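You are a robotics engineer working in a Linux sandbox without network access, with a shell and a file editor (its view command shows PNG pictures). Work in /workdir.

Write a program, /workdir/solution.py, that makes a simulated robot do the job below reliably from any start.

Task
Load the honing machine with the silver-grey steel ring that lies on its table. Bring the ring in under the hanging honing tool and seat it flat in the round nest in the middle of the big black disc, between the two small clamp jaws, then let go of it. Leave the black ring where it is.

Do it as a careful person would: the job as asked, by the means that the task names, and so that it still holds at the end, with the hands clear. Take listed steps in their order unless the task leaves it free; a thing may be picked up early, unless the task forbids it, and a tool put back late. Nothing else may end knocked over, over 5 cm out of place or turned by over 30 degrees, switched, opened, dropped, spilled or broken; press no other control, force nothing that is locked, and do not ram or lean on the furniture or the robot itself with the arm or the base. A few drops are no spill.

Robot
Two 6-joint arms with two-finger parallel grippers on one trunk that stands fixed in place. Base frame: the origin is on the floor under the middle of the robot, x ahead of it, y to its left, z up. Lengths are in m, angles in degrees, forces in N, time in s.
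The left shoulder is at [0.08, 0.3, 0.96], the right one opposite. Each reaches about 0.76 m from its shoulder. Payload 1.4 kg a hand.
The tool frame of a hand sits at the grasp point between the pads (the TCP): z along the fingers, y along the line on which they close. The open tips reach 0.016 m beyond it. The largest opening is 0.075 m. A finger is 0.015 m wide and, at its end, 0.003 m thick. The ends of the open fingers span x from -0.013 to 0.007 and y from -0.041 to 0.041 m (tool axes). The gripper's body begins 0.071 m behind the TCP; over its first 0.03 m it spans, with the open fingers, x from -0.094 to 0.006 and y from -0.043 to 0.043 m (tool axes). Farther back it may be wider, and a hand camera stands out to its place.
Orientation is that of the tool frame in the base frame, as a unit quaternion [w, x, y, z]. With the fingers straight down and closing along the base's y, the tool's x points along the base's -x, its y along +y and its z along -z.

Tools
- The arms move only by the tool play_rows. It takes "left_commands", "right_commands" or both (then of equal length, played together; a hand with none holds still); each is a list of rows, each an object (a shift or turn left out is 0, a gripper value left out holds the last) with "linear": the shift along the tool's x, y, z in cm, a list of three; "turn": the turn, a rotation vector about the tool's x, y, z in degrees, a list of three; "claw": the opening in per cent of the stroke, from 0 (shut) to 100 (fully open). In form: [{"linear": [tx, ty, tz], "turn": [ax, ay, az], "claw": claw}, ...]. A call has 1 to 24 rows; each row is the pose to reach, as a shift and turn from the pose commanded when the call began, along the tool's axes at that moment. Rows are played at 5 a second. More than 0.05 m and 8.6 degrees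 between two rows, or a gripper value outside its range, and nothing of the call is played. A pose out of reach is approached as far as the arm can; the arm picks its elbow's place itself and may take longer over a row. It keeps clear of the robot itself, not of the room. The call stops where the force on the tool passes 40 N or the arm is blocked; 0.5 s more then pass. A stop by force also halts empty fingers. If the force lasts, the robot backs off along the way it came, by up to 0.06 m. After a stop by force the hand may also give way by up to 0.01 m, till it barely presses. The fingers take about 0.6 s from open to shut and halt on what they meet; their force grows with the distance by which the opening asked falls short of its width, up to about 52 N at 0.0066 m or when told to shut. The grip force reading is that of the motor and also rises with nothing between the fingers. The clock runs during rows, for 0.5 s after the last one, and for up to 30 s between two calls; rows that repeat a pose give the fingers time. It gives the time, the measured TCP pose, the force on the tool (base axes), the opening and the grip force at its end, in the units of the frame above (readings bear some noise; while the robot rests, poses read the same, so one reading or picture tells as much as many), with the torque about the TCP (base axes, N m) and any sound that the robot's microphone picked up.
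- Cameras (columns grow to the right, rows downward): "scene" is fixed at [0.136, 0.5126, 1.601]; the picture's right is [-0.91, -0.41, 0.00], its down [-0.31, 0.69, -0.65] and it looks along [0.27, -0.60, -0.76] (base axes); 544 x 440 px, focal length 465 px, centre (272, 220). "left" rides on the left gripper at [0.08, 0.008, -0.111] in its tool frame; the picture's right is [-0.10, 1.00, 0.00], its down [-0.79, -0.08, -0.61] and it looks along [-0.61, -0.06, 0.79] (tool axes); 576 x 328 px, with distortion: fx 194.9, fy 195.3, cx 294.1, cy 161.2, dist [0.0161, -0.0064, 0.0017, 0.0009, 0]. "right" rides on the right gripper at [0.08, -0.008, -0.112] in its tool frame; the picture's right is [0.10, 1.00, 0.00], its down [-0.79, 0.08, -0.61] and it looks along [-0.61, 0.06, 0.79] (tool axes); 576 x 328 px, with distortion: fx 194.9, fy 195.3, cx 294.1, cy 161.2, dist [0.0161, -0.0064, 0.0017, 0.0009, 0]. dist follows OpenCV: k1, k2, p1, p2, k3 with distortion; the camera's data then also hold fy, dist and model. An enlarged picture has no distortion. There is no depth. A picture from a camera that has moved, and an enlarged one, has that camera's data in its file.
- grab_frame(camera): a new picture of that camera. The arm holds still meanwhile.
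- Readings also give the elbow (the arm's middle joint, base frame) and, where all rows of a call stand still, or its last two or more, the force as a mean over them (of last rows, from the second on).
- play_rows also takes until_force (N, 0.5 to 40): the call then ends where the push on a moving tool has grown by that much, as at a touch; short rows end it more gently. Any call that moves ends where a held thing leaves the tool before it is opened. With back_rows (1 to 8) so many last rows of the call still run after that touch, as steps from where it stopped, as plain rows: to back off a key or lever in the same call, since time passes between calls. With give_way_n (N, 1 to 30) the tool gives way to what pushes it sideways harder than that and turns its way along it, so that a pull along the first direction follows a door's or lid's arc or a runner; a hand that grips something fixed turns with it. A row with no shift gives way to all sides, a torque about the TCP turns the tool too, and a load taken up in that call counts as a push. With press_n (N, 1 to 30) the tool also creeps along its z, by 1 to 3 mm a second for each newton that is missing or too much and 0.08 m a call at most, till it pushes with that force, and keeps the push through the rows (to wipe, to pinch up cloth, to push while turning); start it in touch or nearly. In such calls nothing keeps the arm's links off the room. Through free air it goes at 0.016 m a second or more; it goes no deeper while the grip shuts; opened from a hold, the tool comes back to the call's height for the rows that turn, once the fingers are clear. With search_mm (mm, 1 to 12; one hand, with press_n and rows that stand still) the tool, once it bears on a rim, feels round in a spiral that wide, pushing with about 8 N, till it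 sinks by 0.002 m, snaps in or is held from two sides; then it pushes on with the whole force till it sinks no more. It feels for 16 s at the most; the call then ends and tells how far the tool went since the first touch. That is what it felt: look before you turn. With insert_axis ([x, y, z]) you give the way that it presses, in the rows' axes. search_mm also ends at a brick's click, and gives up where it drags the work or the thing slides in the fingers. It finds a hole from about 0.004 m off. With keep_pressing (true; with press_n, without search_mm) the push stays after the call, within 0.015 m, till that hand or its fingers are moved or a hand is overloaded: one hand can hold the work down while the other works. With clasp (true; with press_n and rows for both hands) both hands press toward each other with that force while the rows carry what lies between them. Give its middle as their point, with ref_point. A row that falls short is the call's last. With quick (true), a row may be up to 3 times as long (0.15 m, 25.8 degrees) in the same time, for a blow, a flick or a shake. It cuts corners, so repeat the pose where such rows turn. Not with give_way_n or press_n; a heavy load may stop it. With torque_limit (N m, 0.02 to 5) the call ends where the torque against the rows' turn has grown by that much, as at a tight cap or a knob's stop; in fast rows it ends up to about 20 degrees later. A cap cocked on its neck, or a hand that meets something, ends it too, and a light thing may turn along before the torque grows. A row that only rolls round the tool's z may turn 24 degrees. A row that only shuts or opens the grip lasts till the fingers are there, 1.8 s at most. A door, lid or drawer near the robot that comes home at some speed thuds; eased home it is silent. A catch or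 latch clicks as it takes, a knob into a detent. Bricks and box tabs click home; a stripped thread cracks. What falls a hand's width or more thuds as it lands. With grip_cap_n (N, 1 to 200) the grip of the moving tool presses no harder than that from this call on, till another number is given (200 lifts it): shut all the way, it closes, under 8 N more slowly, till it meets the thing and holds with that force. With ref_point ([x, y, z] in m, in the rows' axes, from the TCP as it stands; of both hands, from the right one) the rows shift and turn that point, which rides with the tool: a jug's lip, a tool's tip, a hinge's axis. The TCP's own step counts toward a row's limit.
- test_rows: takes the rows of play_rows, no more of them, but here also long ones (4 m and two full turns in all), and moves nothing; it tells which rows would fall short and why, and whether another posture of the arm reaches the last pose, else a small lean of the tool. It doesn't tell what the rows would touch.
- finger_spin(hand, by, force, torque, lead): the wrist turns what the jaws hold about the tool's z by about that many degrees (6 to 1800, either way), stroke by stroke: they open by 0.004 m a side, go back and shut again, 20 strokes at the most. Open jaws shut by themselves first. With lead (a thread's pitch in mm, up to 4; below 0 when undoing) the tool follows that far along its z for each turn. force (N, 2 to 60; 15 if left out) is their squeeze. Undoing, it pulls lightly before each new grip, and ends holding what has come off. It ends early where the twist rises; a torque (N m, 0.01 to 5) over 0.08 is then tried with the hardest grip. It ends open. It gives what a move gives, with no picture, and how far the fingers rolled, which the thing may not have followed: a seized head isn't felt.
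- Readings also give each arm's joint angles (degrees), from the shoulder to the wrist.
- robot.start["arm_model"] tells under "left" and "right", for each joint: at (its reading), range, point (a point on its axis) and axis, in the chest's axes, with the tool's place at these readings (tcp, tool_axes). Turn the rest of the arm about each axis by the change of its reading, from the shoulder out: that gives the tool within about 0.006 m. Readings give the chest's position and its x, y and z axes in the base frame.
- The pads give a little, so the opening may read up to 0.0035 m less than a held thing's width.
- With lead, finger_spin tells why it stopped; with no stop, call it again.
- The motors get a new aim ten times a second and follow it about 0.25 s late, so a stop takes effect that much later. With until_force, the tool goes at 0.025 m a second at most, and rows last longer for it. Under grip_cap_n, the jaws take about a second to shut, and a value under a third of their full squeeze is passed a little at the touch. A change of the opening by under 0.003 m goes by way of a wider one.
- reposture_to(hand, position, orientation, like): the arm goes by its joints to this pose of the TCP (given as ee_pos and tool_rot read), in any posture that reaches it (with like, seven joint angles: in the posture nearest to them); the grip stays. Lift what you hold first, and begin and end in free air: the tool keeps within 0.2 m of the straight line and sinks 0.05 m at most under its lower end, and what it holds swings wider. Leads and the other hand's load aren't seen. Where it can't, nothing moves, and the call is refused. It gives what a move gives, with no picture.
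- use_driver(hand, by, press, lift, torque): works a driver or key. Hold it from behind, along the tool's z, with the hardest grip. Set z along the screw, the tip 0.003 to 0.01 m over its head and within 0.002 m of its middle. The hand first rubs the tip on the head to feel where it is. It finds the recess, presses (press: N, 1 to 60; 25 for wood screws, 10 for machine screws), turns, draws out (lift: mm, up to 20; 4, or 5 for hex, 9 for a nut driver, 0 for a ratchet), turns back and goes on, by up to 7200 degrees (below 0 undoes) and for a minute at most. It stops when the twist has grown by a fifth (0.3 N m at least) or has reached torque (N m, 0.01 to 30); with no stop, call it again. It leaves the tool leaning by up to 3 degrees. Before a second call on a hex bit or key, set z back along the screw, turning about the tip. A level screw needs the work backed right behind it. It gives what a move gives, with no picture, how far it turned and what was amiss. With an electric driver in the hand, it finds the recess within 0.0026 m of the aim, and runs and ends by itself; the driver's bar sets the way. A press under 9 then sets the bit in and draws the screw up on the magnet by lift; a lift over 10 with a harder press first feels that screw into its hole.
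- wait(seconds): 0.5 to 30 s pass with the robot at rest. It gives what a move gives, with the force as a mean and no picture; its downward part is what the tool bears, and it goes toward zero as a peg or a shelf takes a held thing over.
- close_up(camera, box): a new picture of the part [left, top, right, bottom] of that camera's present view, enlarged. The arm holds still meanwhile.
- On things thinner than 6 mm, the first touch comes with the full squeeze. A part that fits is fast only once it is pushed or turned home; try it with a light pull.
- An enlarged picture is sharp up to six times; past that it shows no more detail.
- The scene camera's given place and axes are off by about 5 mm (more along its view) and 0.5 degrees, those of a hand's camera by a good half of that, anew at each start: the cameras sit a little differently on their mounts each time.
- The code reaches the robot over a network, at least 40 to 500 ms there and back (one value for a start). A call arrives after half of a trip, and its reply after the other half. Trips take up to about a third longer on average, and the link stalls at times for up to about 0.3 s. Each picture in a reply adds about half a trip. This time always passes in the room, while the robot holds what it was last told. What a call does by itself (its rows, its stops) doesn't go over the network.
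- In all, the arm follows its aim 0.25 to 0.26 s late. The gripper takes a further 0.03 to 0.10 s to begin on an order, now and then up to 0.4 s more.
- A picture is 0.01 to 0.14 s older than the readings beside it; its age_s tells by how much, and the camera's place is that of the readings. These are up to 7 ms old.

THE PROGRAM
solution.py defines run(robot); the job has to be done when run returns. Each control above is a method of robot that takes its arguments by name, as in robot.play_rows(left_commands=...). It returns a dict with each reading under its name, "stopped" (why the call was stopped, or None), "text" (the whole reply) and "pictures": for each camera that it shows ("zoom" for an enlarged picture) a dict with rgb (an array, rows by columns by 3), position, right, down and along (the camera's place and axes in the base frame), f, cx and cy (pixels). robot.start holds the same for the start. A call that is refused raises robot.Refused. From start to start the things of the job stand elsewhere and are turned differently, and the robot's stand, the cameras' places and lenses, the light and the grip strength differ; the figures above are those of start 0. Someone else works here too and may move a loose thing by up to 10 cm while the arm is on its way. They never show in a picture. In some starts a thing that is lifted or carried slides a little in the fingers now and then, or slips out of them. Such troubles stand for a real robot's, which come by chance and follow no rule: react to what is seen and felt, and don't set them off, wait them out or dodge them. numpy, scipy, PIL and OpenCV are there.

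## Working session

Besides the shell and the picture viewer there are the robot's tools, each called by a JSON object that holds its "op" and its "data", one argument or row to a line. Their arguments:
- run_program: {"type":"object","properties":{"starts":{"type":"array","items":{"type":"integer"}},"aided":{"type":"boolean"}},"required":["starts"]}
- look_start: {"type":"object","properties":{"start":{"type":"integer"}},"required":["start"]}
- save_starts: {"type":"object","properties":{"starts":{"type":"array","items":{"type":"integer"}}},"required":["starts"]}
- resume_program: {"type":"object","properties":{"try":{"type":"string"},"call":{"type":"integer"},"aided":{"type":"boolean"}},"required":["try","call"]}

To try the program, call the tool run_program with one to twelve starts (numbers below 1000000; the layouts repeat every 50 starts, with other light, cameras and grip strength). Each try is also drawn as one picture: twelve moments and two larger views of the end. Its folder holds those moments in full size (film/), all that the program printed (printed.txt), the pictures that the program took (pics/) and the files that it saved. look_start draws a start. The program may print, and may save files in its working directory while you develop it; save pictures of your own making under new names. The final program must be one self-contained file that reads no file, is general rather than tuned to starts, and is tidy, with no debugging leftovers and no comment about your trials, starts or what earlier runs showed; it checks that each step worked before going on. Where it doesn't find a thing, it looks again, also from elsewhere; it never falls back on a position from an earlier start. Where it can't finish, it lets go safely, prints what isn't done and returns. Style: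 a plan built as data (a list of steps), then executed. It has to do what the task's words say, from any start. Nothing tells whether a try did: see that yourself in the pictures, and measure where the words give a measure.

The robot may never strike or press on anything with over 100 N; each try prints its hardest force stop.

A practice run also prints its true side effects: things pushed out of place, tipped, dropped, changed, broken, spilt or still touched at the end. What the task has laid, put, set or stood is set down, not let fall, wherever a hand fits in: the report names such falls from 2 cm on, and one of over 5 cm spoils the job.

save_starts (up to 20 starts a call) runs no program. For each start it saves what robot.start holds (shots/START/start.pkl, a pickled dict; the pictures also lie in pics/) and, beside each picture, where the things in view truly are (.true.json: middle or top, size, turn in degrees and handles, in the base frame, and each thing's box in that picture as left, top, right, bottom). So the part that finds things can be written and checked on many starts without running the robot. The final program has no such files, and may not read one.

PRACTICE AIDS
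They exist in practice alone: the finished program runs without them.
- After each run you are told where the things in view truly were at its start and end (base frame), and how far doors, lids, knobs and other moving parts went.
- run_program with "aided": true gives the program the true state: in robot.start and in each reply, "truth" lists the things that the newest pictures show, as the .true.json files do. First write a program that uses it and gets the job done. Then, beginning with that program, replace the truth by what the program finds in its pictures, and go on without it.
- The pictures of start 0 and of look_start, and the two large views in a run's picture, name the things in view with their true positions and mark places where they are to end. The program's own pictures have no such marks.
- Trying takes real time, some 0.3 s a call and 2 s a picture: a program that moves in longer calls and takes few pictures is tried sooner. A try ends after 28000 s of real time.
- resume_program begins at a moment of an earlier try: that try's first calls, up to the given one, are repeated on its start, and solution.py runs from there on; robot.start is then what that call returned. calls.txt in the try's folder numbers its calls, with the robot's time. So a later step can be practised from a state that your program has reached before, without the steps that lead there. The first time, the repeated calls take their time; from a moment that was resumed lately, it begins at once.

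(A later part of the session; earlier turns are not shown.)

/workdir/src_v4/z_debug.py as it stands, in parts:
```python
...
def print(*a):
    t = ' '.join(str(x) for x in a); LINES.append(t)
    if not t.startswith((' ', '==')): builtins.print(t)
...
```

```bash
cd /workdir; cmp solution.py good_v4.py && cmp solution.py runs/041_start7300/solution.py && echo "solution.py is the tested file"; awk 'length>120' solution.py | wc -l; grep -c "open(\|pickle\|truth\|DROPS" solution.py
python3 - <<'E'
import glob,cv2,numpy as np
ims=[]
for d in sorted(glob.glob('runs/039_start*')+glob.glob('runs/04[01]_start*')):
    im=cv2.imread(sorted(glob.glob(d+'/pics/*_zoom.png'))[-1])[::-1,::-1]
    im=cv2.resize(np.ascontiguousarray(im),(288,164),interpolation=cv2.INTER_AREA); cv2.putText(im,d.split('start')[1],(5,18),0,.6,(0,255,255),2); ims.append(im)
print(len(ims))
while len(ims)%6: ims.append(ims[0]*0)
cv2.imwrite('m1.png',np.vstack([np.hstack(ims[i:i+6]) for i in range(0,len(ims),6)]))
E
grep -v "^Done" runs/03[789]_start*/printed.txt runs/04[01]_start*/printed.txt; ls runs/041_start7300/pics | grep png | tr '\n' ' '
```

```text
solution.py is the tested file
0
0
26
runs/039_start5135/printed.txt:bring the ring before the nest: the ring has left the fingers
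runs/041_start7300/printed.txt:bring the ring under the tool: the ring has left the fingers
runs/041_start7300/printed.txt:check the hold: the ring has to be gripped anew
000_left.png 000_right.png 000_scene.png 001_scene.png 002_zoom.png 007_right.png 008_zoom.png 011_zoom.png 013_zoom.png 020_zoom.png 022_zoom.png 030_right.png 031_zoom.png 032_zoom.png 036_zoom.png 038_zoom.png 045_zoom.png 058_right.png 059_zoom.png 062_zoom.png 064_zoom.png 071_zoom.png 073_zoom.png 076_zoom.png 078_zoom.png 080_zoom.png 083_zoom.png 090_zoom.png 
```

View /workdir/m1.png

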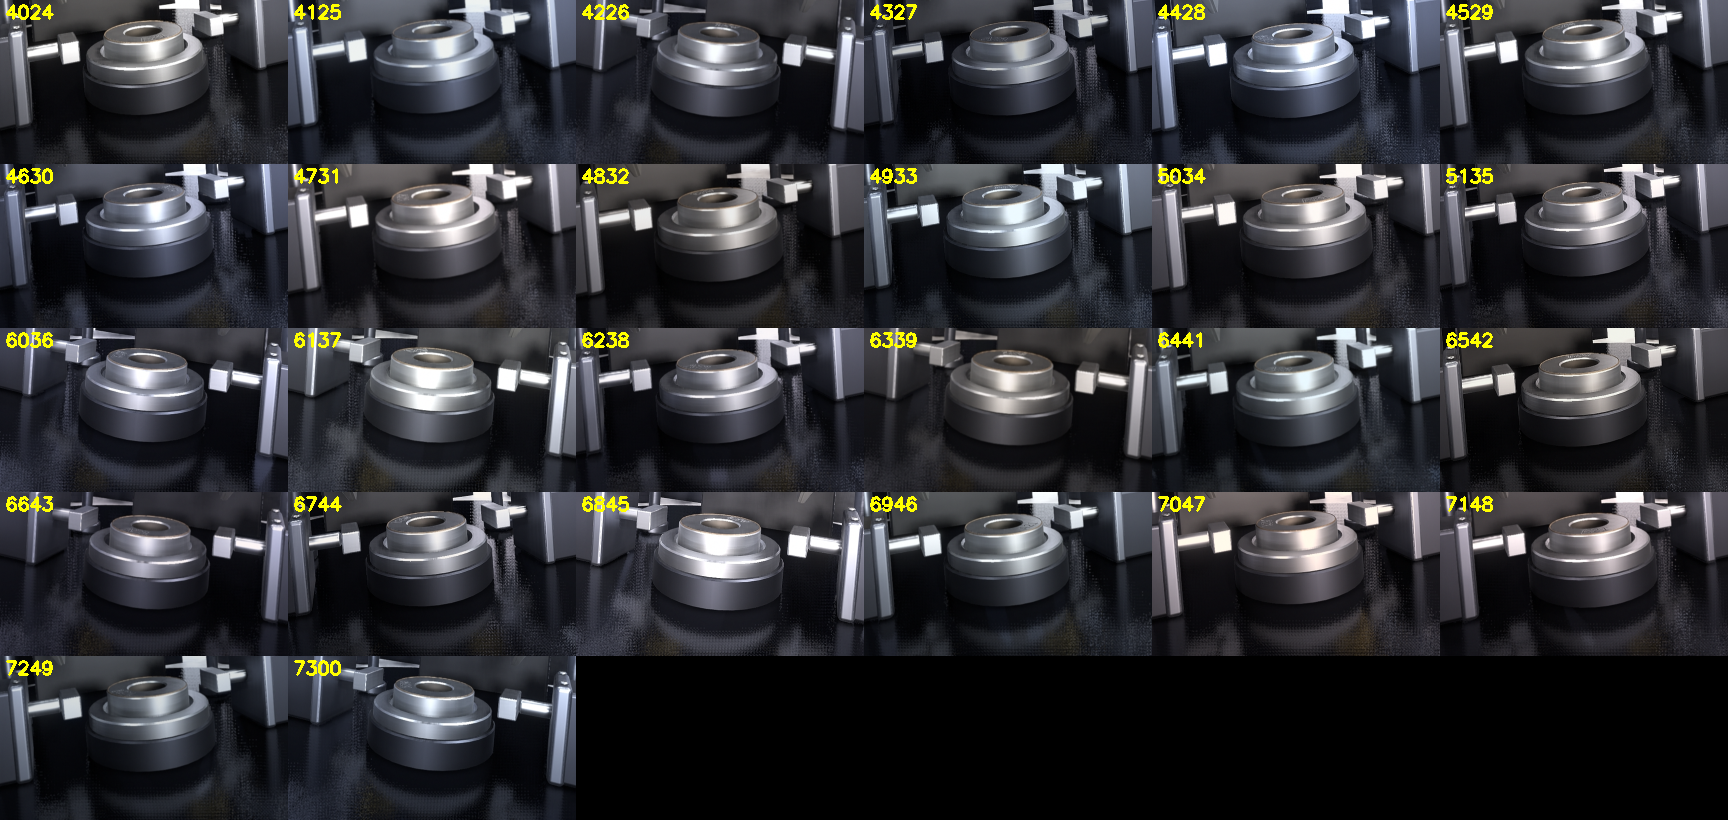

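View /workdir/runs/041_start7300/film.png

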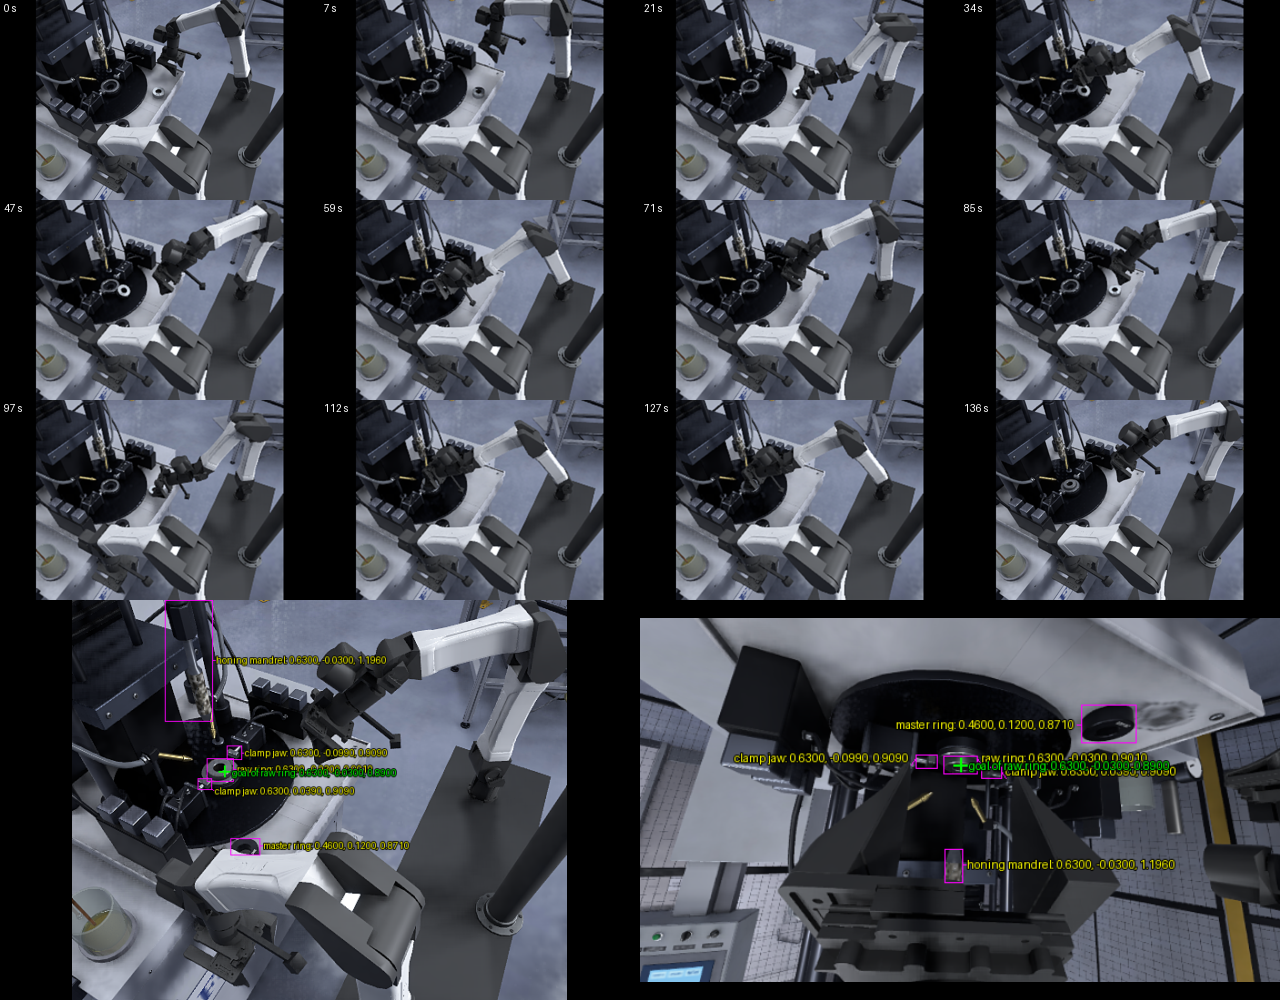

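```bash
cd /workdir; python3 - <<'E'
import cv2,numpy as np
d='runs/041_start7300/pics/'
ims=[]
for n,t in (('020_zoom.png','after the lift'),('022_zoom.png','before the drop'),('032_zoom.png','after the drop')):
    im=np.ascontiguousarray(cv2.imread(d+n)[::-1,::-1]); im=cv2.resize(im,(576,328)); cv2.putText(im,t,(5,22),0,.7,(0,255,255),2); ims.append(im)
cv2.imwrite('m2.png',np.hstack(ims))
E
```

```text
(no output)
```

View /workdir/m2.png

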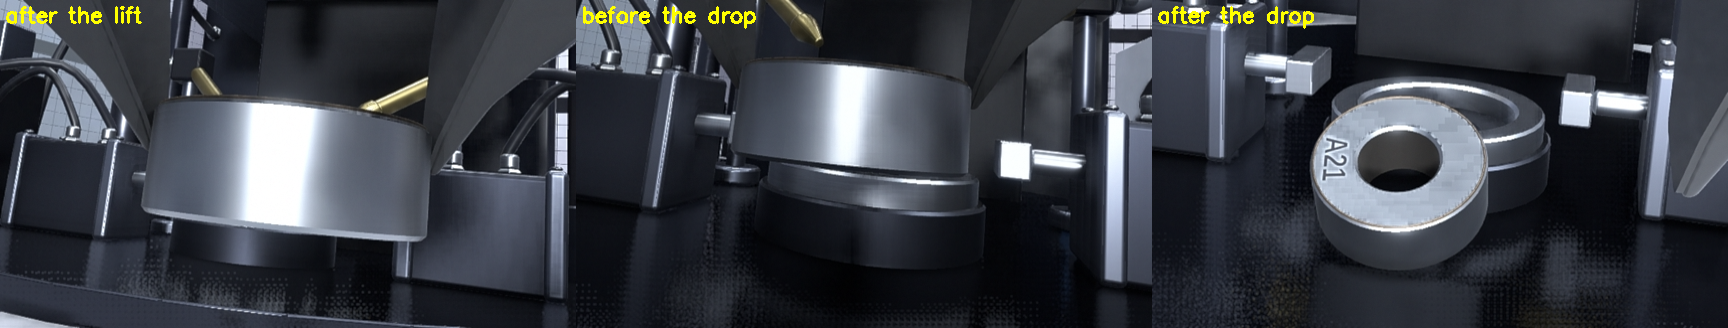

